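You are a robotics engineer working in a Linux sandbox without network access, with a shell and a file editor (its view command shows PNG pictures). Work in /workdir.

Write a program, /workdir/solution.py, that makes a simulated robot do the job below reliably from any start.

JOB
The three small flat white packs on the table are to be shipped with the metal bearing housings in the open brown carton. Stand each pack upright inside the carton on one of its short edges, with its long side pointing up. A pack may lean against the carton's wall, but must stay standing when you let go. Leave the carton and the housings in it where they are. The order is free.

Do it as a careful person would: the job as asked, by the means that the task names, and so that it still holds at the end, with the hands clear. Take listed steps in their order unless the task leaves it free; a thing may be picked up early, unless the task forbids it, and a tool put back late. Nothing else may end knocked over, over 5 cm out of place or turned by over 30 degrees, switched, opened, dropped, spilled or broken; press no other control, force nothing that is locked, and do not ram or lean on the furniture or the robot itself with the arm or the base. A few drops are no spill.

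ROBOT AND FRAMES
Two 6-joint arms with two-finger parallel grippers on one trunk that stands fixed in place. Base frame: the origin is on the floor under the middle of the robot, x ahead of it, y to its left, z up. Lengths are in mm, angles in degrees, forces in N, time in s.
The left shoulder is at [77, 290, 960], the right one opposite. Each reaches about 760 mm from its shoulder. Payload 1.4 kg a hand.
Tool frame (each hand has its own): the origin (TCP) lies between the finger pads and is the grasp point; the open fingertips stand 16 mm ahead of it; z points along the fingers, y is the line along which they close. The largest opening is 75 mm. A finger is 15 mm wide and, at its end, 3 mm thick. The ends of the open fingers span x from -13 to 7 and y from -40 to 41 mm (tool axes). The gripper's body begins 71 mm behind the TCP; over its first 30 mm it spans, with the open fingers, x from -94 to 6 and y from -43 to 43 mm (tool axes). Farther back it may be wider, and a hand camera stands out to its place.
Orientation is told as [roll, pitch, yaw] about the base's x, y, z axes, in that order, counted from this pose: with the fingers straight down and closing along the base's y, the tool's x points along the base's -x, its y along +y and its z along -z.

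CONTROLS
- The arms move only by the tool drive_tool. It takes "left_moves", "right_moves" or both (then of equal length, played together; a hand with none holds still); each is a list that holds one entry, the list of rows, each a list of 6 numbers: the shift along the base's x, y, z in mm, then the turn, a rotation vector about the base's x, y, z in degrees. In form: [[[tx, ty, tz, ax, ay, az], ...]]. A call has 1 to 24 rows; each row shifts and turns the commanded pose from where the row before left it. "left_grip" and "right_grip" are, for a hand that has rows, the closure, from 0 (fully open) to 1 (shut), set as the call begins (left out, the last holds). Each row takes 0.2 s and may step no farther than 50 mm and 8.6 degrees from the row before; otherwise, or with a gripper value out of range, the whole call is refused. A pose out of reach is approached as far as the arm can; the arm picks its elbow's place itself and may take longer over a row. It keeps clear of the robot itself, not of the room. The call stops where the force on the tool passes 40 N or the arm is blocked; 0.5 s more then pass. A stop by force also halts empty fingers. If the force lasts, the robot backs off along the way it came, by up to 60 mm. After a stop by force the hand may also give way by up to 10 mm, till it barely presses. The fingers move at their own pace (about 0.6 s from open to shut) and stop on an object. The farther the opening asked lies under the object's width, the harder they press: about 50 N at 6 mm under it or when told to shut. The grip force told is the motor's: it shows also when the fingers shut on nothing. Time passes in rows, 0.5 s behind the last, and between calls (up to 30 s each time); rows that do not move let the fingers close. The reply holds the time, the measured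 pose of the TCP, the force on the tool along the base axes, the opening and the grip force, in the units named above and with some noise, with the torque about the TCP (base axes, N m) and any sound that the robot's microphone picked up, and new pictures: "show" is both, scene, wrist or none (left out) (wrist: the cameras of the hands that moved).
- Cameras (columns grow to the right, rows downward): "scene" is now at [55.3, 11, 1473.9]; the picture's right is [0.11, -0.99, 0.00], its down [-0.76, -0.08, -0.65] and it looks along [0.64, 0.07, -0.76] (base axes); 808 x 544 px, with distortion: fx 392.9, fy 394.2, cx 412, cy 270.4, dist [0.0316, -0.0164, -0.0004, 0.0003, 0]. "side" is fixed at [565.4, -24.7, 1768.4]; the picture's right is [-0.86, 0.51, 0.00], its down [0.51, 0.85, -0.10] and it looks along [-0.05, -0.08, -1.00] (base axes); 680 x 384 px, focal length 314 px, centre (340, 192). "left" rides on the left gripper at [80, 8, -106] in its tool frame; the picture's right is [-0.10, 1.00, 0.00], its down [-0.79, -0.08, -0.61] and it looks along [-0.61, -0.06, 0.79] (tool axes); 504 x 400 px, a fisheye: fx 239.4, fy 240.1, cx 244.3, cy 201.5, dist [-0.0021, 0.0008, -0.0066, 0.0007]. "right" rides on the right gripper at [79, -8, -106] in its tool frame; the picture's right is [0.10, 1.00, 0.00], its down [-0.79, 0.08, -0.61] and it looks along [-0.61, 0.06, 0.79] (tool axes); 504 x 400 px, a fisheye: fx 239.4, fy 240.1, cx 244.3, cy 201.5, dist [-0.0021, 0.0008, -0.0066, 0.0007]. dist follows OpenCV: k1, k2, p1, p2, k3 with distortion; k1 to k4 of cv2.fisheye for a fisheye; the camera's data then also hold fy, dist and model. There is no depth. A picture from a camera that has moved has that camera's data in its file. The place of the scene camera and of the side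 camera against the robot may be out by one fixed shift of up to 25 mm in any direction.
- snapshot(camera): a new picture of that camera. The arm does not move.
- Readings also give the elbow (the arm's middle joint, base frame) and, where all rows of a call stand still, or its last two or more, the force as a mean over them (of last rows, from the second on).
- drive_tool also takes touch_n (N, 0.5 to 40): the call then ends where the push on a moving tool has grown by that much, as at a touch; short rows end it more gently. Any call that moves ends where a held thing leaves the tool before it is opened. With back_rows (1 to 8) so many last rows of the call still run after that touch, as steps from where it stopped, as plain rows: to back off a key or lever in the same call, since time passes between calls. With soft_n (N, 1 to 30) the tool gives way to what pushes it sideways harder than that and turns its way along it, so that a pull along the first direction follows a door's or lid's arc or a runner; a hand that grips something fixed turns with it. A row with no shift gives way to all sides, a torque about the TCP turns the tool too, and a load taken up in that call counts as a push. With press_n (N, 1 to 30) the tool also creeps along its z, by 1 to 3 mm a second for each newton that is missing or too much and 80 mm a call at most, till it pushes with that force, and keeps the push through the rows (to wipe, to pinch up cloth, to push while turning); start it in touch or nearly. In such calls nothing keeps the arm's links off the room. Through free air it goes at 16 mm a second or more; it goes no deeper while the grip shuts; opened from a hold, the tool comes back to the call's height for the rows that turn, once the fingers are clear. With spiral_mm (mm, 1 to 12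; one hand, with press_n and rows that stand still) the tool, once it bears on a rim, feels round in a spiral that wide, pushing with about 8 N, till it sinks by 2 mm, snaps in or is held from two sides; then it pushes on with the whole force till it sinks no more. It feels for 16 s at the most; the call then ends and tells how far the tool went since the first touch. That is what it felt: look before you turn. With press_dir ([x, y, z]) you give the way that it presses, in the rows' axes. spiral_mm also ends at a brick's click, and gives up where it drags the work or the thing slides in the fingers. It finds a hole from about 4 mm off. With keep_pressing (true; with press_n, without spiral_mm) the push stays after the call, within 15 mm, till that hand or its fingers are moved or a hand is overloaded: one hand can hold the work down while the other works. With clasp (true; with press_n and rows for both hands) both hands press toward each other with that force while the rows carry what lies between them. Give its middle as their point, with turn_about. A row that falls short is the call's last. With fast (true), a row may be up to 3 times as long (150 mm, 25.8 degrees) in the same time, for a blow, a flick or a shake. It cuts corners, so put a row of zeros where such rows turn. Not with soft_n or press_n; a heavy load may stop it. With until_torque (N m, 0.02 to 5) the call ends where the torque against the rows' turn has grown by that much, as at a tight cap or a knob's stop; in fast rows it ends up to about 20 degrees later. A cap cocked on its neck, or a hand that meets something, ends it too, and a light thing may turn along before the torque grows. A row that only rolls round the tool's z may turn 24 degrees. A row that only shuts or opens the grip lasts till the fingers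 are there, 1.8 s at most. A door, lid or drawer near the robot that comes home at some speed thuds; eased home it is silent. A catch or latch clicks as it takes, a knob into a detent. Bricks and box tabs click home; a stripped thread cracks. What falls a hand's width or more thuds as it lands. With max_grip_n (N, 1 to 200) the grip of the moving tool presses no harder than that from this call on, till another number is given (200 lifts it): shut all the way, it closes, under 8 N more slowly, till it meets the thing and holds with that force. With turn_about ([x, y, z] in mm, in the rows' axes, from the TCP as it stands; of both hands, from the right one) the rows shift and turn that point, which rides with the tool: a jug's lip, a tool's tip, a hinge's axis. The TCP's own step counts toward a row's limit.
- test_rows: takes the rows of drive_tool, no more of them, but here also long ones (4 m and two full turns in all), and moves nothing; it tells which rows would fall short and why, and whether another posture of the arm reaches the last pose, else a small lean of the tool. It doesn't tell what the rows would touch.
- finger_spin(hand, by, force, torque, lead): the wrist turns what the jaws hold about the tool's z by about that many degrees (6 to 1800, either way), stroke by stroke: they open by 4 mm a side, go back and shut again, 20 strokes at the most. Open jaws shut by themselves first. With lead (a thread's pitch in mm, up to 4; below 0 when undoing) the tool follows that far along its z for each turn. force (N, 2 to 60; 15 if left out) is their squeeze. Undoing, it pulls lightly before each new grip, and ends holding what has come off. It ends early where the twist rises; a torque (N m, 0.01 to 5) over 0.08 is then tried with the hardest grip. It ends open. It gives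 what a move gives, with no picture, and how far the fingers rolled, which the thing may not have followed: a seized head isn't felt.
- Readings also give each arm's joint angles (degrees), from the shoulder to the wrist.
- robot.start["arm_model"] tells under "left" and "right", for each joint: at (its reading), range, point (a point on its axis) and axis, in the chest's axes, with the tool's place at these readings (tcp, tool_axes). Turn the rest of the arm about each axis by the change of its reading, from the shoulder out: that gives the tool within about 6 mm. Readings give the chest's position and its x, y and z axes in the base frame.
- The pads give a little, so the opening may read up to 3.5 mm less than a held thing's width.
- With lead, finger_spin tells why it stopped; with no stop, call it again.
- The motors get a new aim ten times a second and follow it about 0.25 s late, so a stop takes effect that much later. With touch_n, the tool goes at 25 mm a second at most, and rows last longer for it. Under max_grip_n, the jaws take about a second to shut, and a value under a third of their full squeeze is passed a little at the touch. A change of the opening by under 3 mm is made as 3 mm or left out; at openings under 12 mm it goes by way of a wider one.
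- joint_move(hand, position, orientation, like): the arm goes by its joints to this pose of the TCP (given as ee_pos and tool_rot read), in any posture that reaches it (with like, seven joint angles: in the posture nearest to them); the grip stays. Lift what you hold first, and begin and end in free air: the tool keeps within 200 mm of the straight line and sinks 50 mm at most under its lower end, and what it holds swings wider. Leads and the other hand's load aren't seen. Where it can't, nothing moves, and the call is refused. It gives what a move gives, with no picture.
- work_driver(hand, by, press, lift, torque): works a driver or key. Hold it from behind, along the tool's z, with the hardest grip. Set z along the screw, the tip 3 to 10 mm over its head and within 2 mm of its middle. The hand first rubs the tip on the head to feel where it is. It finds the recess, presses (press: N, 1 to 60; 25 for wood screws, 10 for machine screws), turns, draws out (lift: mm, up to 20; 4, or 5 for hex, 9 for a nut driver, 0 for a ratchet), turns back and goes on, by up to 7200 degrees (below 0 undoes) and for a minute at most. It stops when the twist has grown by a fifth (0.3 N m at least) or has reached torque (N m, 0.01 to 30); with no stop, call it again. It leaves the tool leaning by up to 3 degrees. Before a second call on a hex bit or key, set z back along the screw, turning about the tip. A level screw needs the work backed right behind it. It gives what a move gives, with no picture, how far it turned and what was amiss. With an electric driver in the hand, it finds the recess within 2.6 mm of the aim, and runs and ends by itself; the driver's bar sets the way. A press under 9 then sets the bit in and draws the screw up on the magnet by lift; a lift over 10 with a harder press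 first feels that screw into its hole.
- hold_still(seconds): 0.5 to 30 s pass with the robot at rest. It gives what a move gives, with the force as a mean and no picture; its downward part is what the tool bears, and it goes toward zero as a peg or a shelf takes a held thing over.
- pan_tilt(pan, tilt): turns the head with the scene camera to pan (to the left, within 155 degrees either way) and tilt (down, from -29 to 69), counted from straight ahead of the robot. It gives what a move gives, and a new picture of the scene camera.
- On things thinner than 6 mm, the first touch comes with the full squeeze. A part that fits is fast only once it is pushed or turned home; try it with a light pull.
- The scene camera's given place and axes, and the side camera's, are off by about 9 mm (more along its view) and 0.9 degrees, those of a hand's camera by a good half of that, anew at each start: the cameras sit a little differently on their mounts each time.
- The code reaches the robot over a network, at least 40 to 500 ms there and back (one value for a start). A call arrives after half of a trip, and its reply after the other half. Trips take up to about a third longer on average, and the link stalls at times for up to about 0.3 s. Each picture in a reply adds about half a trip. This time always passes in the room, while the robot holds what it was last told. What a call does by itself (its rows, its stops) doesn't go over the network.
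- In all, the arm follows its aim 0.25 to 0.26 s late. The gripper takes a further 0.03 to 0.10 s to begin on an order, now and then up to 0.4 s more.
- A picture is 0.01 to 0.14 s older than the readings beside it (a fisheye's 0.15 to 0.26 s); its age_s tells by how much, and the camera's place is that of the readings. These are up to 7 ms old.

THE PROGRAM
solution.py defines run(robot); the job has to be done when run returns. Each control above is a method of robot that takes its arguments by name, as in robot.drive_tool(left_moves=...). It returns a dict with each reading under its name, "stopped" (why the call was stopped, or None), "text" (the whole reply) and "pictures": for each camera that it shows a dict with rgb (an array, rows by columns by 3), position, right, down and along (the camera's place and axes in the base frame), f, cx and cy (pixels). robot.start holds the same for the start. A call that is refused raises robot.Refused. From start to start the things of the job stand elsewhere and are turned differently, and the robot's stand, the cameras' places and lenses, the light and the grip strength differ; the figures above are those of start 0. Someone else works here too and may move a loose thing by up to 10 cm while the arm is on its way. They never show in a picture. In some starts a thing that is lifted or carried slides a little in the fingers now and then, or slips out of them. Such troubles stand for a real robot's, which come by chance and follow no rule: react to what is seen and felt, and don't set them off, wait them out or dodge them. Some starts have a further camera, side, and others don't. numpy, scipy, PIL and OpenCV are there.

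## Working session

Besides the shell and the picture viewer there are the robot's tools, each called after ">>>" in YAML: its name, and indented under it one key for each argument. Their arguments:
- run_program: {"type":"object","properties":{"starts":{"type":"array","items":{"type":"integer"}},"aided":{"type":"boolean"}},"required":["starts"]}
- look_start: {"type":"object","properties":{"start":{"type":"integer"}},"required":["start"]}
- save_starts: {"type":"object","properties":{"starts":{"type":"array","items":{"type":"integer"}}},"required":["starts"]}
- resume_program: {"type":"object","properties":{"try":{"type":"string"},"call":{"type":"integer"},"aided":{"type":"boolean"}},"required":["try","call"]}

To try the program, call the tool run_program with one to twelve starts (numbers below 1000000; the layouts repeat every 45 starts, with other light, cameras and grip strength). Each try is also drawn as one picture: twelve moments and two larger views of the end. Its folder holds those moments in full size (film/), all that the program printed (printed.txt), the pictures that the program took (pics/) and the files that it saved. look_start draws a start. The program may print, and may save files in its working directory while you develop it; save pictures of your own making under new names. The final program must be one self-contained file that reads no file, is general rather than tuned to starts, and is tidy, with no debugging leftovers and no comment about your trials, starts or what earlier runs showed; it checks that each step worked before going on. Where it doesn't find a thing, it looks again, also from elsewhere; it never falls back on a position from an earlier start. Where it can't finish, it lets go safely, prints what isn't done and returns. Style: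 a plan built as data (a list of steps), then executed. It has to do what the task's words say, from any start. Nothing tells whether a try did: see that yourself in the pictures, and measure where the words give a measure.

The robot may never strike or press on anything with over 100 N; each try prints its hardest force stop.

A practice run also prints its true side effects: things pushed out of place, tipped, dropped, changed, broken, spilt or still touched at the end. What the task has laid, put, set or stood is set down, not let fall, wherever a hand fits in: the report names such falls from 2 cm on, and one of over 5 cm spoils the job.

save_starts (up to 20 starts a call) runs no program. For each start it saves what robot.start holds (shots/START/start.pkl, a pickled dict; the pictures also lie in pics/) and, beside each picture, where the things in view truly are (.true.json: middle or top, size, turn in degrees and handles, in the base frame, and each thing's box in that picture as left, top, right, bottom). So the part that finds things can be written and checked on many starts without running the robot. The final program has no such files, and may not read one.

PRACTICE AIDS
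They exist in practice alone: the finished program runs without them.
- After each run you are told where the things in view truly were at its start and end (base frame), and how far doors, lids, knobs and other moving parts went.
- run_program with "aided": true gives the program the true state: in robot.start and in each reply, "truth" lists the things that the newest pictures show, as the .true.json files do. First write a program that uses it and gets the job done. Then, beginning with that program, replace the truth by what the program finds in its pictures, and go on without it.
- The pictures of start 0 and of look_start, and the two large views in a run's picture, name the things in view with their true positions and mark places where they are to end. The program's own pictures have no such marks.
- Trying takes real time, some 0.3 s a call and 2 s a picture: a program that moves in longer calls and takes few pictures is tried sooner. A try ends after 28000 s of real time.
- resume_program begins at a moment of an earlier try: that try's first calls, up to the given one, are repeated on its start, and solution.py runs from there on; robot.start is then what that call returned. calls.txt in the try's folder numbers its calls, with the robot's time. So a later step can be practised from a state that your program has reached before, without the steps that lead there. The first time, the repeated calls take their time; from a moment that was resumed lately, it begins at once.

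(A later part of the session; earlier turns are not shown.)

View /workdir/v/a.png

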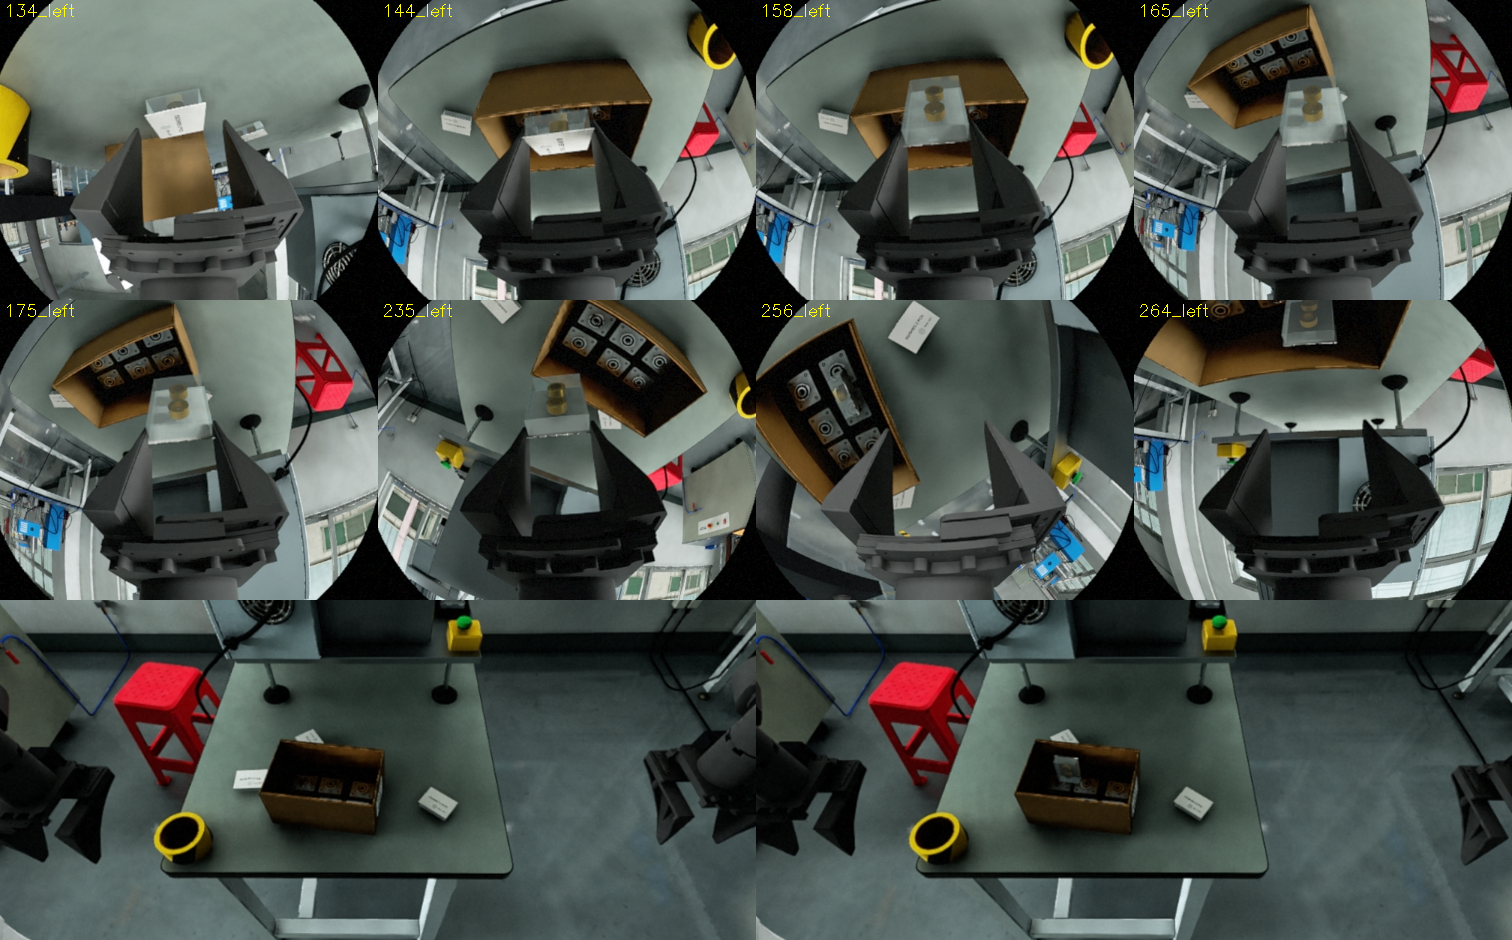

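```bash
cd /workdir && sed -n 1,58p lib/h_plan.py; grep -n "def sift" -A26 lib/g_room.py; grep -n "^def slot_swing" -B3 -A62 lib/h_plan.py | cut -d- -f2-; grep -n "def plan_travel" -A45 lib/h_plan.py | cut -d- -f2-; grep -n "def swing_of" -B3 -A16 lib/*.py | cut -d- -f3-; ./mk.sh
```

```text
# ----------------------------------------------------------------------------- choosing the moves

FINGERTIP = shift([7, 0, 16])
TAKE, LET_GO = 66.0, 59.0                # the openings at which a pack is taken, and let go in the carton
CREEP = 4.0                              # how far a pack creeps out of the pads while it is turned between them
SWAY = 10.0                              # degrees by which a pack leans off the wall while its foot slides down it
OVER_RIM = RIM - FLOOR + 17
LEAST_TILT = 26.0                        # a pack that is gripped with less tilt cannot be turned upright at once
SPOTS = shift([(0, 0, 8), (20, 0, 8), (-20, 0, 8), (0, 12, 8), (0, -12, 8)])   # where a pack may be pressed on
DRAG_SHARES = np.linspace(0, 1, 5)
ALL = np.s_[:]


def sift(options, arm, way, *needs):
    """Keeps the options whose way is in reach and meets each need: stages, opening, blocks, least and ample room.

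    Ways cost more if they are tight, near the joints' limits, or near poses at which a step has failed."""
    way = np.array(way)
    spare = arm.reach(way).min(0)
    keep, cost = spare > 3.5, options.cost + np.maximum(14 - spare, 0) ** 2 / 16
    for stages, opening, blocks, least, ample in needs:
        clear = room(way[stages][:, keep], opening, blocks).min(0)
        cost[keep] += 0.7 * np.maximum(ample - clear, 0)
        keep[keep] = clear > least
    near = keep & (way[..., 0, 3].min(0) < 400)
    clear = room(way[:, near], 75, TRUNK).min(0)
    cost[near] += 1.5 * np.maximum(18 - clear, 0)
    keep[near] = clear > 10
    options, way = options[keep], way[:, keep]
    options.cost = cost[keep]
    for pose in arm.setbacks:
        apart = np.maximum(distance(way, pose), distance(way @ arm.lens, pose @ arm.lens)).min(0)
        options.cost = options.cost + 8 * np.maximum(1 - apart / 80, 0)
    return options


def way_to(tool):
    """From hovering to a tool pose at the table."""
    return [shift(up * Z) @ tool @ shift(-back * Z) for up, back in ((50, 45), (18, 40), (10, 18), (0, 0))]


def grip_way(pack, o):
    """From hovering to the grip across the pack's width, near one end."""
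    pinch = pack @ turn(Z, o.end) @ shift(PINCH + CREEP * X)
    return way_to(pinch @ turn(X, o.lean) @ turn(Y, -o.tilt) @ DOWN @ inv(PAD))


def grips(options, arm, pack_of, blocks, tilts, leans=(0,)):
    """The options with a grip added. The more the tool is tilted, the less the pack has to swing later."""
    o = options.times(end=(0, 180), tilt=tilts, lean=leans)
    o.cost = o.cost + np.where(o.tilt < LEAST_TILT, 24 - o.tilt / 6, ((44 - o.tilt) / 5) ** 2) + abs(o.lean) / 2
    way = grip_way(pack_of(o), o)
    way.append(shift(30 * Z) @ way[-1])
    return sift(o, arm, way, (np.s_[:1], 75, blocks, 12, 18), (np.s_[1:], TAKE, blocks, 5, 13))


    return o[pack_room(np.array(pivot_way(carton, held, swing, o))[:2] @ held, others).min(0) > 12].cheapest()


161:def slot_swing(o):
    """The swing at which the pack ends leaning off the wall by `rest` while the tool leans toward it by `lean`."""
    return -o.lean - o.rest


def slot_pose(arm, carton, o, held, off, up, sway=0):
    """The tool, with the pack's heel `off` from the wall and its lowest corner `up` over the floor."""
    up = np.maximum(up, o.drop)
    frame, tip, rise = wall_frame(carton, o.wall, o.along), np.radians(o.tip), up - o.drop
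    arch = turn(leaning_axis(arm.hand, frame), o.arch * rise / (OVER_RIM - o.drop))
    tool = arch @ frame @ turn(X, o.tip) @ turn(Y, sway - o.lean) @ DOWN
    side = -PACK[1] / 2 * np.sign(tip) * (1 - np.cos(tip)) - o.slope * rise * np.tan(tip)
    return put(tool, held @ HEEL, frame @ shift(vector(off, side, up + PACK[1] / 2 * abs(np.sin(tip)))))


def slot_way(arm, carton, o, held):
    """Over the rim, down with the foot along the wall into the gap beside the housings, upright, to the floor, out.

    The way out starts straight up, so that a pack which was held on a corner settles back on its edge."""
    sway = np.maximum(SWAY - o.rest, 0)
    off = np.maximum(5.5 - o.rest / 4 - o.drop / 4, 0)
    stages = ((o.inward, OVER_RIM, sway), (0.7 * o.inward, 100, sway), (0.4 * o.inward, 75, sway), (3, 52, sway),
              (o.drop / 9 - 4, 34, sway), (o.drop / 12 - 3, 9, sway), (off, 9, 0), (off, 0, 0))
    way = [slot_pose(arm, carton, o, held, *stage) for stage in stages]
    frame = wall_frame(carton, o.wall, o.along)
    return way + [frame @ shift(vector(-22 * np.tan(np.radians(o.lean)), o.tip / 4, 32)) @ inv(frame) @ way[-1]]


def walls_of(carton):
    return [Block(carton_middle(carton), CARTON / 2 + [20, 20, 0], 0.0, WALL + 20)]


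def place_number(slots):
    return slots.wall * 1000 + slots.along


def passable_slots(arm, carton, press, o):
    """For each place, the cheapest of the candidates that leaves room for the hand and has a way in."""
    def way_of(o):
        return np.array(slot_way(arm, carton, o, held_at(slot_swing(o))))

    walls = walls_of(carton)
    o = sift(o, arm, way_of(o)[5:], (np.s_[2:3], LET_GO, walls, 2, 0), (np.s_[:1], 50, walls, 0, 0),
             (np.s_[2:], LET_GO, press + [TABLE_BLOCK], 8, 18))
    o = o.cheapest_of(place_number(o), 20).times(arch=(0, 10, 20, 30, 40), slope=(0, 0.5, 1), inward=(14, 28))
    o.cost = o.cost + o.arch / 40 + o.inward / 100
    o = o[arm.reach(way_of(o)).min(0) > 3.5]
    o = o.cheapest_of(place_number(o), 60)
    way = way_of(o)
    clear = np.minimum(room(way[:5], 50, walls + press).min(0) + 2,
                       pack_room(way[:3] @ held_at(slot_swing(o)), walls).min(0))
    o.cost = o.cost + np.maximum(10 - clear, 0) / 4 + 3 * np.maximum(4 - clear, 0)
    o = o[clear > 2]
    return o.cheapest_of(place_number(o)).times(hand=(arm.hand,))


def find_slots(arm, carton, press):
    """For each place along the walls, the gentlest way for the arm to stand a pack there."""
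    o = choices(wall=range(4), along=np.arange(-72, 73, 6), tip=np.arange(-30, 31, 6), lean=np.arange(-4, 37, 2),
                rest=(3, 7, 11, 16, 21), drop=(0, 9, 16, 26, 35))
    o.cost = (o.tip / 10) ** 2 + ((o.lean - 6) / 12) ** 2 + ((o.rest - 3) / 4) ** 2 + (o.drop / 7) ** 2
    on_corner, past_balance = abs(o.tip) > 26, o.rest > 12
    o.cost = o.cost + on_corner * (4 + o.drop / 3) + past_balance * (6 * (o.drop < 16) + 36 * on_corner)
365:def plan_travel(arm, goal, blocks, table):
    """Poses on the way to a goal in free air.

    The arm lifts at either end as far as it takes to keep well clear, and carries a pack low over the table."""
    def leg(a, b):
        way = tool_pose(arm.hand, np.linspace(a, b, 2 + int(abs(b - a).max() / 2.5)))
        clear = np.minimum(room(way, arm.opening, blocks), room(way, arm.opening, TRUNK) + 6)
        astray = 0
        if arm.held is not None:
            packs = way @ arm.held
            clear = np.minimum(clear, 1.5 * pack_room(packs, blocks))
            near_edge = np.clip((150 - table.margin(packs)) / 37, 0, 3)
            astray = np.mean(near_edge + np.maximum(packs[:, 2, 3] - RIM - 60, 0) / 40)
        tightness = np.maximum(36 - np.minimum(clear[1:], clear[:-1]), 0) ** 3 / 400
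        return abs(b - a).max() * (1 + astray + tightness.mean()), clear.min()

    for asides in ((0,), (0, -60, 60, -140, 140)):
        firsts, lasts = lifted(arm, arm.tool(), asides), lifted(arm, goal, asides)
        ups, downs = [leg(firsts[0], q) for q in firsts], [leg(q, lasts[0]) for q in lasts]
        least = min(14, ups[0][1] - 3, downs[0][1] - 3)
        pairs = itertools.product(*([i for i, (_, clear) in enumerate(legs) if clear > least] for legs in (ups, downs)))
        best, way = np.inf, None
        for ends, i, j in sorted((ups[i][0] + downs[j][0], i, j) for i, j in pairs)[:1500]:
            if ends + abs(firsts[i] - lasts[j]).max() < best:
                cost, clear = leg(firsts[i], lasts[j])
                if ends + cost < best and clear > least:
                    best, way = ends + cost, [tool_pose(arm.hand, q) for q, n in ((firsts[i], i), (lasts[j], j)) if n]
        if way is not None:
            return way + [goal]
    arm.fail("has no clear way", goal)
    return PAD @ turn(Y, -90 - swing) @ shift(slide - PINCH)


lib/f_see.py:118:def swing_of(held):
    return math.degrees(math.atan2(-held[0, 0], held[2, 0]))


def swung(held, degrees):
    """A held pack's pose in the tool's frame after it has turned between the pads, toward the camera."""
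    return PAD @ turn(Y, degrees) @ inv(PAD) @ held


def brass_match(view, packs):
    """How well, from -1 to 1, the picture's yellow matches the two brass parts in a pack's blister."""
    x, y = np.mgrid[-31:32:2, -12:13:4].reshape(2, -1)
    want = np.clip(1.15 - np.hypot((abs(x) - 13.5) / 10, y / 7.8), 0, 0.3)
    seen = sample(view.yellow, view.project(carry(packs, vector(x, y, -2))))
    seen = np.tanh((seen - np.percentile(seen, 25, axis=-1, keepdims=True)) / 0.35)
    return unit(seen - seen.mean(-1, keepdims=True)) @ unit(want - want.mean())

2467 solution.py
```

>>> run_program:
  starts: [354]
  aided: true

```text
start 354: the program ran to its end; ended at 1208 s after 561 calls; force stops 0; side effects: none; picture: runs/067_start354/film.png
truly, at the start (base frame, mm): blister pack middle [499.0, -97.0, 758.0], turned -127.0 degrees; housing carton top [510.0, 140.0, 753.0], turned 83.0 degrees; blister pack middle [674.0, 203.0, 758.0], turned 34.0 degrees; blister pack middle [561.0, 326.0, 758.0], turned -87.0 degrees; bearing in the bearing housing middle [488.0, 207.0, 776.0], slid to 0.0 (shut 0.0, open 7.0); bearing housing middle [488.0, 207.0, 763.0], turned 82.0 degrees; bearing in the bearing housing middle [482.0, 140.0, 776.0], slid to 0.0 (shut 0.0, open 7.0); open carton middle [510.0, 140.0, 806.0], turned 83.0 degrees; bearing housing middle [482.0, 140.0, 763.0], turned 83.0 degrees; roll of hazard tape middle [405.0, 424.0, 774.0], turned -90.0 degrees; bearing in the bearing housing middle [475.0, 80.0, 776.0], slid to 0.0 (shut 0.0, open 7.0); bearing in the bearing housing middle [546.0, 199.0, 776.0], slid to 0.0 (shut 0.0, open 7.0); bearing housing middle [475.0, 80.0, 763.0], turned 83.0 degrees; bearing in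 the bearing housing middle [537.0, 139.0, 776.0], slid to 0.0 (shut 0.0, open 7.0); bearing housing middle [546.0, 199.0, 763.0], turned 84.0 degrees; bearing housing middle [537.0, 139.0, 763.0], turned 83.0 degrees
truly, at the end (base frame, mm): blister pack middle [452.0, 129.0, 788.0], turned 146.0 degrees; housing carton top [511.0, 140.0, 753.0], turned 82.0 degrees; blister pack middle [541.0, 233.0, 788.0], turned -34.0 degrees; blister pack middle [465.0, 195.0, 788.0], turned -34.0 degrees; roll of hazard tape middle [405.0, 424.0, 774.0], turned -90.0 degrees; bearing in the bearing housing middle [495.0, 206.0, 776.0], slid to 0.0 (shut 0.0, open 7.0); bearing housing middle [495.0, 206.0, 763.0], turned 82.0 degrees; bearing in the bearing housing middle [547.0, 199.0, 776.0], slid to 0.0 (shut 0.0, open 7.0); bearing in the bearing housing middle [484.0, 140.0, 776.0], slid to 0.0 (shut 0.0, open 7.0); bearing housing middle [547.0, 199.0, 763.0], turned 83.0 degrees; open carton middle [511.0, 140.0, 806.0], turned 82.0 degrees; bearing housing middle [484.0, 140.0, 763.0], turned 84.0 degrees
truly, parts that move: bearing in the bearing housing slides from 0 (shut) to 7 (open) mm: 0 at the start, 0 to 0 on the way, 0 at the end; servo press left start button slides from 0 (shut) to 5 (open) mm: -0 at the start, -0 to -0 on the way, -0 at the end
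trouble: the left hand did not get where it should
trouble: the left hand did not get where it should
trouble: the left hand did not get where it should
trouble: the left hand did not get where it should
trouble: the pack does not hang in the fingers as it should
trouble: the left hand cannot line up with the carton
trouble: the left hand did not get where it should
trouble: the left hand did not get where it should
trouble: the left hand did not get where it should
trouble: the left hand did not get where it should
trouble: the pack does not hang in the fingers as it should
trouble: the pack slipped out of the fingers
done ['[-20.  57.  38.] 90', '[48. 54. 38.] 90', '[-19.  57.  38.] 90', '[ 96. -17.  38.] 90', '[48. 53. 38.] 90']
```

```bash
cd /workdir && ls && cat mk.sh st.sh && wc -l lib/*.py && W=170 ./st.sh 067 354 "^#|trouble|TEXT" | head -80
```

```text
dev.py
e1.py
e2.py
e3.py
e4.py
e5.py
e6.py
e7.py
e8.py
e9.py
ed.py
ends.py
exp
feas.py
final_v14.py
final_v15.py
first.pkl
g1.py
g2.py
g3.py
gam.py
kin0.py
layouts.py
lg.sh
lib
lib_v1
lib_v10
lib_v11
lib_v12
lib_v13
lib_v14
lib_v15
lib_v2
lib_v3
lib_v4
lib_v5
lib_v6
lib_v7
lib_v8
lib_v9
mk.sh
mont.py
pics
runs
sg.sh
sheet.py
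shots
showlog.py
sl.py
solution.py
src
st.sh
start0
summ.py
summ.txt
summ2.py
t1.py
t10.py
t100.py
t101.py
t102.py
t103.py
t104.py
t105.py
t106.py
t107.py
t108.py
t108b.py
t109.py
t11.py
t110.py
t111.py
t112.py
t113.py
t114.py
t115.py
t12.py
t13.py
t14.py
t15.py
t16.py
t17.py
t18.py
t19.py
t2.py
t20.py
t21.py
t22.py
t23.py
t24.py
t25.py
t26.py
t27.py
t28.py
t29.py
t3.py
t30.py
t31.py
t32.py
t33.py
t34.py
t35.py
t36.py
t37.py
t38.py
t39.py
t4.py
t40.py
t41.py
t42.py
t43.py
t44.py
t45.py
t46.py
t47.py
t48.py
t49.py
t4b.py
t5.py
t50.py
t51.py
t52.py
t53.py
t54.py
t55.py
t56.py
t57.py
t58.py
t59.py
t6.py
t60.py
t61.py
t62.py
t63.py
t64.py
t65.py
t66.py
t67.py
t68.py
t69.py
t7.py
t70.py
t71.py
t72.py
t73.py
t74.py
t75.py
t76.py
t77.py
t78.py
t79.py
t8.py
t80.py
t81.py
t82.py
t83.py
t84.py
t85.py
t86.py
t87.py
t88.py
t89.py
t9.py
t90.py
t91.py
t92.py
t93.py
t94.py
t95.py
t96.py
t97.py
t98.py
t99.py
t_card.py
t_ik.py
tips.pkl
v
#!/bin/bash
cd /workdir; if [ "$1" = final ]; then cat lib/[a-j]_*.py > solution.py; else cat lib/[a-j]_*.py exp/k2.py > solution.py; fi; python -c "import ast;ast.parse(open('solution.py').read())"; wc -l solution.py
#!/bin/bash
# st.sh run start pattern : filtered story
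grep -n -E "${3:-^#|trouble|standing|stray|TEXT|nudge|fishing|done|\] pack|plan_drag|plan_hand}" /workdir/runs/$1_start$2/log.txt | grep -v -E "survey|orient|${X:-ZZZ}" | sed -E 's/ +/ /g; s/\[ /[/g; s/est\(c\) //; s/true-est/e/; s/the //g; s/\.0( |$)/\1/g; s/ (arch|slope|inward)=[-0-9.]+//g; s/ hand=.*//' | cut -c1-${W:-140} | sed -n "${4:-1},${5:-60}p"
   162 lib/a_geom.py
   160 lib/b_cam.py
   199 lib/c_find.py
    54 lib/d_belief.py
   204 lib/e_arm.py
   210 lib/f_see.py
   103 lib/g_room.py
   123 lib/g_stray.py
   394 lib/h_plan.py
   560 lib/i_job.py
   179 lib/j_run.py
  2348 total
64:#88 t193.1 grip pack with left hand left 1
68:#104 t241.3 turn pack upright left -13
76:#117 t263.4 stand pack in carton left cost=0.4 wall=3 along=48 tip=0 lean=10 rest=3 drop=0
77:trouble: left hand did not get where it should
81:#125 t279.7 turn pack upright left -13
82:#125 t279.7 stand pack in carton left cost=0.4 wall=3 along=48 tip=0 lean=10 rest=3 drop=0
83:trouble: left hand did not get where it should
88:#135 t309.3 turn pack upright left -13
89:#135 t309.3 stand pack in carton left cost=0.4 wall=3 along=48 tip=0 lean=10 rest=3 drop=0
90:trouble: left hand did not get where it should
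95:#146 t344 turn pack upright left -13
96:#146 t344 stand pack in carton left cost=0.4 wall=3 along=48 tip=0 lean=10 rest=3 drop=0
99:trouble: left hand did not get where it should
103:#161 t382 turn pack upright left -13
104:#161 t382 stand pack in carton left cost=0.4 wall=3 along=48 tip=0 lean=10 rest=3 drop=0
106:trouble: pack does not hang in fingers as it should
108:#166 t399.7 lay pack down for left hand left left 3
112:#172 t425.7 grip pack with left hand left 3
116:#185 t441.6 turn pack upright left -13
125:#202 t466.1 stand pack in carton left cost=0.4 wall=3 along=48 tip=0 lean=10 rest=3 drop=0
132:trouble: left hand cannot line up with carton
136:#221 t490.1 turn pack upright left -13
137:#221 t490.1 stand pack in carton left cost=0.4 wall=3 along=54 tip=0 lean=10 rest=3 drop=0
140:trouble: left hand did not get where it should
144:#234 t523.5 turn pack upright left -13
145:#234 t523.5 stand pack in carton left cost=0.4 wall=3 along=54 tip=0 lean=10 rest=3 drop=0
146:trouble: left hand did not get where it should
151:#244 t555.5 turn pack upright left -13
152:#244 t555.5 stand pack in carton left cost=0.4 wall=3 along=48 tip=0 lean=10 rest=3 drop=0
153:trouble: left hand did not get where it should
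158:#255 t588.5 turn pack upright left -13
159:#255 t588.5 stand pack in carton left cost=0.4 wall=3 along=48 tip=0 lean=10 rest=3 drop=0
160:trouble: left hand did not get where it should
165:#266 t624 turn pack upright left -13
166:#266 t624 stand pack in carton left cost=0.4 wall=3 along=48 tip=0 lean=10 rest=3 drop=0
168:trouble: pack does not hang in fingers as it should
170:#271 t644.6 lay pack down for left hand left left 3
174:#277 t670.6 grip pack with left hand left 3
178:#288 t684.2 turn pack upright left -13
186:#305 t709.1 stand pack in carton left cost=0.4 wall=3 along=48 tip=0 lean=10 rest=3 drop=0
196:#330 t745.4 check that pack stands cost=0.4 wall=3 along=48 tip=0 lean=10 rest=3 drop=0
199:#334 t752.4 grip pack with right hand right 0
203: TEXT 346 stopped in row 3 (right hand): held thing left tool; commanded pose is now measured one [479.8, -115.1, 797.2] [1.1, -44.9, 50.9] [-0.2, -1.1, 0.1]
204:trouble: pack slipped out of fingers
256:#423 t966 grip pack with right hand right 0
260:#435 t1002.5 turn pack upright right -19
267:#450 t1022.8 stand pack in carton right cost=6.8 wall=3 along=-12 tip=18 lean=12 rest=7 drop=0
276:#473 t1057.7 check that pack stands cost=6.8 wall=3 along=-12 tip=18 lean=12 rest=7 drop=0
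279:#477 t1064.9 draw pack nearer left 1
284:#492 t1097.2 grip pack with left hand left 1
288:#505 t1116.3 turn pack upright left -9
297:#521 t1138.2 stand pack in carton left cost=2.6 wall=2 along=24 tip=6 lean=6 rest=3 drop=0
307:#548 t1177.4 check that pack stands cost=2.6 wall=2 along=24 tip=6 lean=6 rest=3 drop=0
310:#552 t1184.8 check that pack stands cost=0.4 wall=3 along=49.8 tip=0 lean=10 rest=3 drop=0
313:#555 t1191.4 check that pack stands cost=6.8 wall=3 along=-19 tip=18 lean=12 rest=7 drop=0
```

```bash
cd /workdir && cat lib/h_plan.py
```

```text
# ----------------------------------------------------------------------------- choosing the moves

FINGERTIP = shift([7, 0, 16])
TAKE, LET_GO = 66.0, 59.0                # the openings at which a pack is taken, and let go in the carton
CREEP = 4.0                              # how far a pack creeps out of the pads while it is turned between them
SWAY = 10.0                              # degrees by which a pack leans off the wall while its foot slides down it
OVER_RIM = RIM - FLOOR + 17
LEAST_TILT = 26.0                        # a pack that is gripped with less tilt cannot be turned upright at once
SPOTS = shift([(0, 0, 8), (20, 0, 8), (-20, 0, 8), (0, 12, 8), (0, -12, 8)])   # where a pack may be pressed on
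DRAG_SHARES = np.linspace(0, 1, 5)
ALL = np.s_[:]


def sift(options, arm, way, *needs):
    """Keeps the options whose way is in reach and meets each need: stages, opening, blocks, least and ample room.

    Ways cost more if they are tight, near the joints' limits, or near poses at which a step has failed."""
    way = np.array(way)
    spare = arm.reach(way).min(0)
    keep, cost = spare > 3.5, options.cost + np.maximum(14 - spare, 0) ** 2 / 16
    for stages, opening, blocks, least, ample in needs:
        clear = room(way[stages][:, keep], opening, blocks).min(0)
        cost[keep] += 0.7 * np.maximum(ample - clear, 0)
        keep[keep] = clear > least
    near = keep & (way[..., 0, 3].min(0) < 400)
    clear = room(way[:, near], 75, TRUNK).min(0)
    cost[near] += 1.5 * np.maximum(18 - clear, 0)
    keep[near] = clear > 10
    options, way = options[keep], way[:, keep]
    options.cost = cost[keep]
    for pose in arm.setbacks:
        apart = np.maximum(distance(way, pose), distance(way @ arm.lens, pose @ arm.lens)).min(0)
        options.cost = options.cost + 8 * np.maximum(1 - apart / 80, 0)
    return options


def way_to(tool):
    """From hovering to a tool pose at the table."""
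    return [shift(up * Z) @ tool @ shift(-back * Z) for up, back in ((50, 45), (18, 40), (10, 18), (0, 0))]


def grip_way(pack, o):
    """From hovering to the grip across the pack's width, near one end."""
    pinch = pack @ turn(Z, o.end) @ shift(PINCH + CREEP * X)
    return way_to(pinch @ turn(X, o.lean) @ turn(Y, -o.tilt) @ DOWN @ inv(PAD))


def grips(options, arm, pack_of, blocks, tilts, leans=(0,)):
    """The options with a grip added. The more the tool is tilted, the less the pack has to swing later."""
    o = options.times(end=(0, 180), tilt=tilts, lean=leans)
    o.cost = o.cost + np.where(o.tilt < LEAST_TILT, 24 - o.tilt / 6, ((44 - o.tilt) / 5) ** 2) + abs(o.lean) / 2
    way = grip_way(pack_of(o), o)
    way.append(shift(30 * Z) @ way[-1])
    return sift(o, arm, way, (np.s_[:1], 75, blocks, 12, 18), (np.s_[1:], TAKE, blocks, 5, 13))


def plan_grip(arm, pack, blocks):
    return grips(choices(), arm, lambda o: pack, blocks, np.arange(0, 49, 4), (-6, -3, 0, 3, 6)).cheapest()


def drag_path(o):
    """The shifts that a pack goes through as it is drawn along; it may first swerve round something."""
    moves = [vector(share * o.length, min(4 * share, (1 - share) / 0.75) * o.swerve, 0) for share in DRAG_SHARES]
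    return np.array([place(turn(Z, o.toward) @ shift(move)) for move in moves])


def drag_way(arm, pack, path, o):
    """From hovering to the shut fingers' tips on the pack, along the path and up again."""
    tool = turn(Z, bearing(arm.hand, pack) + o.aside) @ turn(Y, -o.tilt) @ turn(Z, o.roll) @ DOWN
    return [put(tool, FINGERTIP, shift(move) @ pack @ SPOTS[o.spot]) for move in (45 * Z, *path, path[-1] + 45 * Z)]


def presses(arm, pack, blocks):
    """The ways in which an arm can set its fingertips on a pack: on their ends, or on the side of one."""
    o = choices(aside=range(-45, 46, 15), tilt=range(4, 71, 3), roll=range(-105, 106, 15), spot=range(len(SPOTS)))
    o.cost = (o.tilt / 20) ** 2 + abs(o.roll) / 60 + abs(o.aside) / 30 + 3 * (o.spot > 0)
    o = o[(o.tilt < 35) | (abs(o.roll) >= 75)]
    way = drag_way(arm, pack, [0 * X], o)[:2]
    o = sift(o, arm, way, (np.s_[1:], 0, [TABLE_BLOCK], 12.5, 0), (ALL, 0, blocks, 5, 18))
    return o.cheapest_of(o.aside * 100 + o.tilt, 4)


def plan_drag(arm, pressers, pack, blocks, table):
    """A path that draws the pack to where the arm can grip it, and a way for an arm to press on it meanwhile."""
    o = choices(length=np.arange(20, 361, 20), toward=np.arange(0, 360, 15), swerve=(0, -20, 20, -40, 40))
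    o.cost = 7 + o.length / 30 + abs(o.swerve) / 10
    path = drag_path(o)
    sweep = shift(np.concatenate([path[:-1] + share * np.diff(path, axis=0) for share in (1 / 3, 2 / 3, 1)])) @ pack
    o = o[(pack_room(sweep, blocks).min(0) > min(pack_room(pack, blocks), 14) - 1)
          & (table.margin(sweep).min(0) > min(table.margin(pack), 45) - 1)]
    o = o.cheapest_of(o.length * 360 + o.toward)
    o = grips(o, arm, lambda o: shift(drag_path(o)[-1]) @ pack, blocks, (8, 28, 36, 44))
    starts = [(presser, presses(presser, pack, blocks)) for presser in pressers]
    for target in o.cheapest_of(o.length * 360 + o.toward).in_order()[:25]:
        path = drag_path(target)
        for presser, press in starts:
            press = sift(press, presser, drag_way(presser, pack, path, press)[2:], (ALL, 0, blocks, 9, 14))
            if len(press):
                return types.SimpleNamespace(cost=target.cost, path=path, grip=target, arm=presser,
                                             press=press.cheapest())
    return None


def plan_handover(giver, taker, blocks, table):
    """A place on the table at which one arm can lay a pack down and an arm can grip it well."""
    def pack_of(o):
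        return on_table(o.x, o.y, o.yaw, PACK[2] / 2)

    o = choices(x=np.arange(280, 700, 30), y=np.arange(-600, 601, 30), yaw=np.arange(0, 360, 15))
    o = o[table.margin(pack_of(o)) > 60]
    o = o[pack_room(pack_of(o), blocks) > 25]
    way = lay_way(giver.held, pack_of(o))
    o = sift(o, giver, way + way_to(way[-1])[:2], (ALL, 75, blocks, 16, 0))
    o.cost = o.cost + np.maximum(100 - table.margin(pack_of(o)), 0) / 20
    best = grips(o, taker, pack_of, blocks, (28, 36, 44)).cheapest()
    return best and types.SimpleNamespace(cost=best.cost, pack=pack_of(best))


def lay_way(held, pack):
    """From hovering to laying a held pack at a pose. One that hangs steeply is drawn over the table till it is flat,
    and one that is held by its thickness is leaned over so far that it settles flat."""
    if abs(held[1, 2]) > 0.5:
        pack = pack @ shift(17 * Z) @ turn(X, 55)
    rest = min(swing_of(held) - 42, 0)
    tool = pack @ inv(swung(held, rest))
    way = [put(tool, swung(held, share * rest) @ HEEL, pack @ shift([-0.6 * (1 - share) * rest, 0, sunk * rest]) @ HEEL)
           for share, sunk in ((0, 0), (0.25, 0.12), (0.5, 0.08), (0.75, 0.04), (1, 0))]
    return [shift(35 * Z) @ way[0]] + way


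def pivot_way(carton, held, swing, o):
    """Leads the pack's foot against the outside of a wall, till the pack has turned to `swing` between the pads.

    The foot is pressed on early and rises all the while, so that the wall's friction helps to turn the pack."""
    frame = wall_frame(carton, o.wall, o.along) @ shift([-WALL, 0, RIM - FLOOR]) @ turn(X, o.tip)
    way, flatness = [], max(swing_of(held) - 53, 0)
    for share, clear, depth in ((0, 28, 20), (0, 10, 42), (0, flatness - 8, 44), (0.25, flatness / 2 - 12, 40),
                                (0.5, -10, 35), (0.75, -6, 30), (1, -4, 25), (1, 14, 20), (1, 22, -20)):
        tilt = o.tilt + share ** 2 * (o.extra - swing - o.tilt)
        part = swung(held, share * (swing_of(held) - swing)) @ TOE
        way.append(put(frame @ turn(Y, -tilt) @ DOWN, part, frame @ shift([-clear, 0, -depth])))
    return way


def plan_pivot(arm, carton, held, swing, blocks, table):
    o = choices(wall=range(4), along=np.arange(-72, 73, 24), tip=np.arange(-48, 49, 12), tilt=np.arange(-24, 61, 8),
                extra=(0, 12, 24))
    rise = swing_of(held) + o.tilt
    o.cost = (np.maximum(rise - 40, 0) / 8) ** 2 + (o.tip / 24) ** 2 + o.extra / 10 + abs(o.along) / 72
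    o = o[((o.wall % 2 == 1) | (abs(o.along) < 30)) & (rise < 78) & (rise >= o.extra) & (o.extra - swing < 62)]
    o = o[arm.reach(pivot_way(carton, held, swing, o)[-1]) > 3.5]
    way = pivot_way(carton, held, swing, o)
    o.cost = o.cost + abs(arm.angles(way[0])[..., 5]) / 60 + np.clip(80 - table.margin(way[0] @ held), 0, 80) / 16
    others = blocks + [TABLE_BLOCK]
    o = sift(o, arm, way, (np.s_[::2], 50, [carton_block(carton)], 4, 8), (np.s_[::4], 50, others, 16, 22))
    return o[pack_room(np.array(pivot_way(carton, held, swing, o))[:2] @ held, others).min(0) > 12].cheapest()


def slot_swing(o):
    """The swing at which the pack ends leaning off the wall by `rest` while the tool leans toward it by `lean`."""
    return -o.lean - o.rest


def slot_pose(arm, carton, o, held, off, up, sway=0):
    """The tool, with the pack's heel `off` from the wall and its lowest corner `up` over the floor."""
    up = np.maximum(up, o.drop)
    frame, tip, rise = wall_frame(carton, o.wall, o.along), np.radians(o.tip), up - o.drop
    arch = turn(leaning_axis(arm.hand, frame), o.arch * rise / (OVER_RIM - o.drop))
    tool = arch @ frame @ turn(X, o.tip) @ turn(Y, sway - o.lean) @ DOWN
    side = -PACK[1] / 2 * np.sign(tip) * (1 - np.cos(tip)) - o.slope * rise * np.tan(tip)
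    return put(tool, held @ HEEL, frame @ shift(vector(off, side, up + PACK[1] / 2 * abs(np.sin(tip)))))


def slot_way(arm, carton, o, held):
    """Over the rim, down with the foot along the wall into the gap beside the housings, upright, to the floor, out.

    The way out starts straight up, so that a pack which was held on a corner settles back on its edge."""
    sway = np.maximum(SWAY - o.rest, 0)
    off = np.maximum(5.5 - o.rest / 4 - o.drop / 4, 0)
    stages = ((o.inward, OVER_RIM, sway), (0.7 * o.inward, 100, sway), (0.4 * o.inward, 75, sway), (3, 52, sway),
              (o.drop / 9 - 4, 34, sway), (o.drop / 12 - 3, 9, sway), (off, 9, 0), (off, 0, 0))
    way = [slot_pose(arm, carton, o, held, *stage) for stage in stages]
    frame = wall_frame(carton, o.wall, o.along)
    return way + [frame @ shift(vector(-22 * np.tan(np.radians(o.lean)), o.tip / 4, 32)) @ inv(frame) @ way[-1]]


def walls_of(carton):
    return [Block(carton_middle(carton), CARTON / 2 + [20, 20, 0], 0.0, WALL + 20)]


def place_number(slots):
    return slots.wall * 1000 + slots.along


def passable_slots(arm, carton, press, o):
    """For each place, the cheapest of the candidates that leaves room for the hand and has a way in."""
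    def way_of(o):
        return np.array(slot_way(arm, carton, o, held_at(slot_swing(o))))

    walls = walls_of(carton)
    o = sift(o, arm, way_of(o)[5:], (np.s_[2:3], LET_GO, walls, 2, 0), (np.s_[:1], 50, walls, 0, 0),
             (np.s_[2:], LET_GO, press + [TABLE_BLOCK], 8, 18))
    o = o.cheapest_of(place_number(o), 20).times(arch=(0, 10, 20, 30, 40), slope=(0, 0.5, 1), inward=(14, 28))
    o.cost = o.cost + o.arch / 40 + o.inward / 100
    o = o[arm.reach(way_of(o)).min(0) > 3.5]
    o = o.cheapest_of(place_number(o), 60)
    way = way_of(o)
    clear = np.minimum(room(way[:5], 50, walls + press).min(0) + 2,
                       pack_room(way[:3] @ held_at(slot_swing(o)), walls).min(0))
    o.cost = o.cost + np.maximum(10 - clear, 0) / 4 + 3 * np.maximum(4 - clear, 0)
    o = o[clear > 2]
    return o.cheapest_of(place_number(o)).times(hand=(arm.hand,))


def find_slots(arm, carton, press):
    """For each place along the walls, the gentlest way for the arm to stand a pack there."""
    o = choices(wall=range(4), along=np.arange(-72, 73, 6), tip=np.arange(-30, 31, 6), lean=np.arange(-4, 37, 2),
                rest=(3, 7, 11, 16, 21), drop=(0, 9, 16, 26, 35))
    o.cost = (o.tip / 10) ** 2 + ((o.lean - 6) / 12) ** 2 + ((o.rest - 3) / 4) ** 2 + (o.drop / 7) ** 2
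    on_corner, past_balance = abs(o.tip) > 26, o.rest > 12
    o.cost = o.cost + on_corner * (4 + o.drop / 3) + past_balance * (6 * (o.drop < 16) + 36 * on_corner)
    o = o[((o.wall % 2 == 1) | (abs(o.along) < 40)) & (slot_swing(o) < 0)].times(arch=(0,), slope=(0,), inward=(0,))
    o = o[arm.reach(slot_pose(arm, carton, o, held_at(slot_swing(o)), 0, o.drop)) > 3.5]
    rank = o.rank(place_number(o))
    found = passable_slots(arm, carton, press, o[rank < 600])
    for batch in (1, 2, 3):
        further = o[(rank // 600 == batch) & ~np.isin(place_number(o), place_number(found))]
        found = found + passable_slots(arm, carton, press, further)
    return found


def slot_gap(slots, housings):
    """The width of the free floor along the wall at each slot, as far as the housings have been seen."""
    width = np.full(len(slots), 20.0)
    frames = inv(wall_frame(np.eye(4), slots.wall, slots.along))
    for x, y in housings:
        corners = carry(frames, box_corners(HOUSING / 2) + [x, y, 0])
        beside = (corners[..., 1].min(-1) < PACK[1] / 2 + 2) & (corners[..., 1].max(-1) > -PACK[1] / 2 - 2)
        width = np.where(beside, np.minimum(width, corners[..., 0].min(-1)), width)
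    return width


def slots_fit(arms, carton, slots, packs):
    """Which slots stay open beside each of the standing packs."""
    held = held_at(slot_swing(slots))
    ways = np.array([slot_way(arms[hand], carton, slots, held) for hand in SIDE])
    way = np.where((slots.hand == "left")[:, None, None], *ways)
    carried = np.concatenate([way[[3, 7]] @ held, [standing_pose(carton, slots)]])
    fits = [(room(way[7], LET_GO, [block]) > 7) & (room(way[3], 50, [block]) > 7)
            & (pack_room(carried, [block]).min(0) > 8) for block in map(pack_block, packs)]
    return np.array(fits, bool).reshape(len(packs), len(slots))


def assign(slots, fits, orders):
    """The best of the orders, with a slot for each of its packs.

    An order lists, for each pack, what it costs either hand to get hold of it."""
    best = (np.inf, None, [])
    for name, costs in orders.items():
        picks = np.ix_(*[np.arange(len(slots))] * len(costs))
        total = sum((slots.cost + (1.2 - 0.1 * n) * np.where(slots.hand == "left", *cost))[i]
                    for n, (cost, i) in enumerate(zip(costs, picks)))
        total = total + sum(300.0 * ~fits[i, j] for i, j in itertools.combinations(picks, 2))
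        if total.size and total.min() < best[0]:
            best = (total.min(), name, [slots[[i]].cheapest() for i in np.unravel_index(total.argmin(), total.shape)])
    return best[1:]


def fishing_grip(o):
    """A grip across a pack's width or, on edge, its thickness, in a frame whose y runs between the gripped faces."""
    grip = shift(vector(o.along, 0, np.where(o.face % 180, PACK[1] / 2 - 8, 3))) @ turn(Z, o.twist)
    return grip @ turn(X, o.lean) @ turn(Y, -o.tilt) @ DOWN @ inv(PAD)


def fishing_way(arm, pack, top, o):
    """From a height down to a grip on a pack that lies anyhow."""
    grip = pack @ turn(X, o.face) @ turn(Z, o.end) @ fishing_grip(o)
    up = unit(Z - grip[..., 2:3, 1] * grip[..., :3, 1])
    axis, rise = leaning_axis(arm.hand, pack), (top - pack[2, 3]) * Z
    return [put(turn(axis, share ** 2 * o.arch) @ grip, PAD, shift(share * rise + 22 * up) @ grip @ PAD)
            for share in np.linspace(1, 0, 7)] + [grip]


def plan_fishing(arm, pack, top, blocks, walls):
    """The best grip on a pack that lies anyhow. Fingers that come down askew turn the pack as they close."""
    o = choices(face=(0, 90, 180, 270), end=(0, 180), tilt=np.arange(-16, 129, 8), lean=(-14, 0, 14),
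                twist=(-24, -12, 0, 12, 24), along=(-23, -11, 0, 11), arch=(0,))
    steep = -fishing_way(arm, pack, top, o)[-1][:, 2, 2]
    o.cost = 8 * (1 - steep) + abs(o.lean) / 6 + (o.twist / 10) ** 2 + abs(o.tilt - 30) / 60
    o = o[(steep > 0.6) & ((o.tilt <= 48) | (o.face % 180 == 0) & (o.along < -20))]
    o = o[arm.reach(fishing_way(arm, pack, top, o)[-1]) > 3.5]
    plans = []
    for opening, extra, fitting in ((72, 0, o), (64, 2, o[(o.face % 180 == 0) & (o.twist == 0)]),
                                    (34, 2, o[(o.face % 180 > 0) & (abs(o.twist) < 20)])):
        grip = fishing_way(arm, pack, top, fitting)[-1]
        clear = np.minimum(room(grip, opening, blocks), room(grip, 0.6 * opening, blocks))
        some = fitting[clear > -2].times(arch=(0, 20, 40))
        some.cost = some.cost + extra + some.arch / 30
        some = sift(some, arm, fishing_way(arm, pack, top, some), (np.s_[-1:], opening, blocks, -2, 6),
                    (np.s_[:-1], opening, blocks, -2, 6)).times(opening=(opening,))
        way = np.array(fishing_way(arm, pack, top, some))
        clear = pack_room(way[:5] @ inv(way[-1]) @ pack, walls).min(0)
        plans += some[clear > min(pack_room(pack, walls), 0) - 2].in_order()[:1]
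    return min(plans, key=lambda plan: plan.cost, default=None)


def nudge_way(pack, move, top, o):
    """Sets the shut fingers' tips on a pack's upper side and draws it along."""
    upper = abs(pack[2, :3]).argmax()
    crown = place(pack) + pack[:3, upper] * np.sign(pack[2, upper]) * PACK[upper] / 2
    crown = crown + np.multiply.outer(o.ahead, unit(move)) + np.multiply.outer(o.aside, np.cross(Z, unit(move)))
    tool, high = turn(Z, o.yaw) @ turn(Y, -o.tilt) @ turn(X, o.lean) @ DOWN, top - pack[2, 3] - 15
    return [put(tool, shift(16 * Z), shift(crown + share * move + up * Z))
            for share, up in ((0.4, high), (0.25, 0.7 * high), (0.1, 0.4 * high), (0, 10), (0, 0), (1, 0), (1, 25),
                              (0.7, 0.7 * high), (0.4, high))]


def plan_nudge(arm, pack, move, top, blocks):
    """A way to draw a flat pack along, or to tip one over that is on edge; that one is best taken from behind."""
    ahead = (0, 8, 16) if lies_flat(pack) else (-6, -2, 2, 6)
    o = choices(yaw=np.arange(0, 360, 15), tilt=np.arange(-8, 45, 4), lean=np.arange(-30, 31, 10), ahead=ahead,
                aside=(-15, 0, 15))
    o.cost = (o.tilt / 20) ** 2 + (o.lean / 20) ** 2 + (o.ahead - ahead[0]) / 2 + abs(o.aside) / 5
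    o = o[arm.reach(nudge_way(pack, move, top, o)[4]) > 3.5]
    return sift(o, arm, nudge_way(pack, move, top, o), (ALL, 0, blocks, -2, 2)).cheapest()


def lies_flat(pack):
    return abs(pack[2, 2]) > 0.75


def plan_view(arm, carton, points, blocks, away_from=(), facing=Z):
    """A tool pose well above the things from which the camera sees most of the points, from near."""
    middle = shift([*np.mean(points, axis=0)[:2], TABLE])
    o = choices(out=np.arange(-210, 91, 30), aside=(-100, -50, 0, 50, 100), up=(250, 290, 330, 370),
                tilt=range(0, 49, 12), lean=(-16, 0, 16), roll=(-90, -45, 0, 45, 90))
    frame = middle @ turn(Z, bearing(arm.hand, middle))
    o.tool = put(frame @ turn(Y, -o.tilt) @ turn(X, o.lean) @ turn(Z, o.roll) @ DOWN, arm.mount(),
                 frame @ shift(vector(o.out, o.aside, o.up)))
    o.cost = o.up / 100 + abs(o.roll) / 180 + abs(o.lean) / 32 + np.hypot(o.out, o.aside) / 200
    o = o[o.tool[:, 2, 3] > RIM + 45]
    o = sift(o, arm, [o.tool], (ALL, 75, blocks, 45, 0))
    if arm.held is not None:
        o = o[pack_room(o.tool @ arm.held, blocks) > 35]
    if not len(o):
        raise Trouble(f"the {arm.hand} hand's camera cannot get near enough")
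    cameras = o.tool @ arm.mount()
    sight = unit(np.mean(points, axis=0) - place(cameras))
    o.cost = o.cost - 20 * shows(arm.view, cameras, carton, points).mean(-1) - 10 * np.minimum(-sight @ facing, 0.4)
    o.cost = o.cost + 20 * np.maximum(0.85 - (sight * cameras[:, :3, 2]).sum(-1), 0)
    for pose in away_from:
        o.cost = o.cost + np.maximum(70 - distance(o.tool, pose), 0) / 5
    return o.cheapest().tool


def lifted(arm, pose, asides):
    """Joint angles for a pose and for poses above it, with the arm more or less drawn in and swung aside."""
    o = choices(aside=asides, up=(0, 22, 50, 90, 140, 200), back=(0, -45, 50, 110))
    poses = shift(carry(turn(Z, bearing(arm.hand, pose)), vector(-o.back, o.aside, o.up))) @ pose
    return np.vstack([arm.angles(pose), np.clip(arm.angles(poses[1:]), LIMITS[0] + 12, LIMITS[1] - 12)])


def plan_travel(arm, goal, blocks, table):
    """Poses on the way to a goal in free air.

    The arm lifts at either end as far as it takes to keep well clear, and carries a pack low over the table."""
    def leg(a, b):
        way = tool_pose(arm.hand, np.linspace(a, b, 2 + int(abs(b - a).max() / 2.5)))
        clear = np.minimum(room(way, arm.opening, blocks), room(way, arm.opening, TRUNK) + 6)
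        astray = 0
        if arm.held is not None:
            packs = way @ arm.held
            clear = np.minimum(clear, 1.5 * pack_room(packs, blocks))
            near_edge = np.clip((150 - table.margin(packs)) / 37, 0, 3)
            astray = np.mean(near_edge + np.maximum(packs[:, 2, 3] - RIM - 60, 0) / 40)
        tightness = np.maximum(36 - np.minimum(clear[1:], clear[:-1]), 0) ** 3 / 400
        return abs(b - a).max() * (1 + astray + tightness.mean()), clear.min()

    for asides in ((0,), (0, -60, 60, -140, 140)):
        firsts, lasts = lifted(arm, arm.tool(), asides), lifted(arm, goal, asides)
        ups, downs = [leg(firsts[0], q) for q in firsts], [leg(q, lasts[0]) for q in lasts]
        least = min(14, ups[0][1] - 3, downs[0][1] - 3)
        pairs = itertools.product(*([i for i, (_, clear) in enumerate(legs) if clear > least] for legs in (ups, downs)))
        best, way = np.inf, None
        for ends, i, j in sorted((ups[i][0] + downs[j][0], i, j) for i, j in pairs)[:1500]:
            if ends + abs(firsts[i] - lasts[j]).max() < best:
                cost, clear = leg(firsts[i], lasts[j])
                if ends + cost < best and clear > least:
                    best, way = ends + cost, [tool_pose(arm.hand, q) for q, n in ((firsts[i], i), (lasts[j], j)) if n]
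        if way is not None:
            return way + [goal]
    arm.fail("has no clear way", goal)
```

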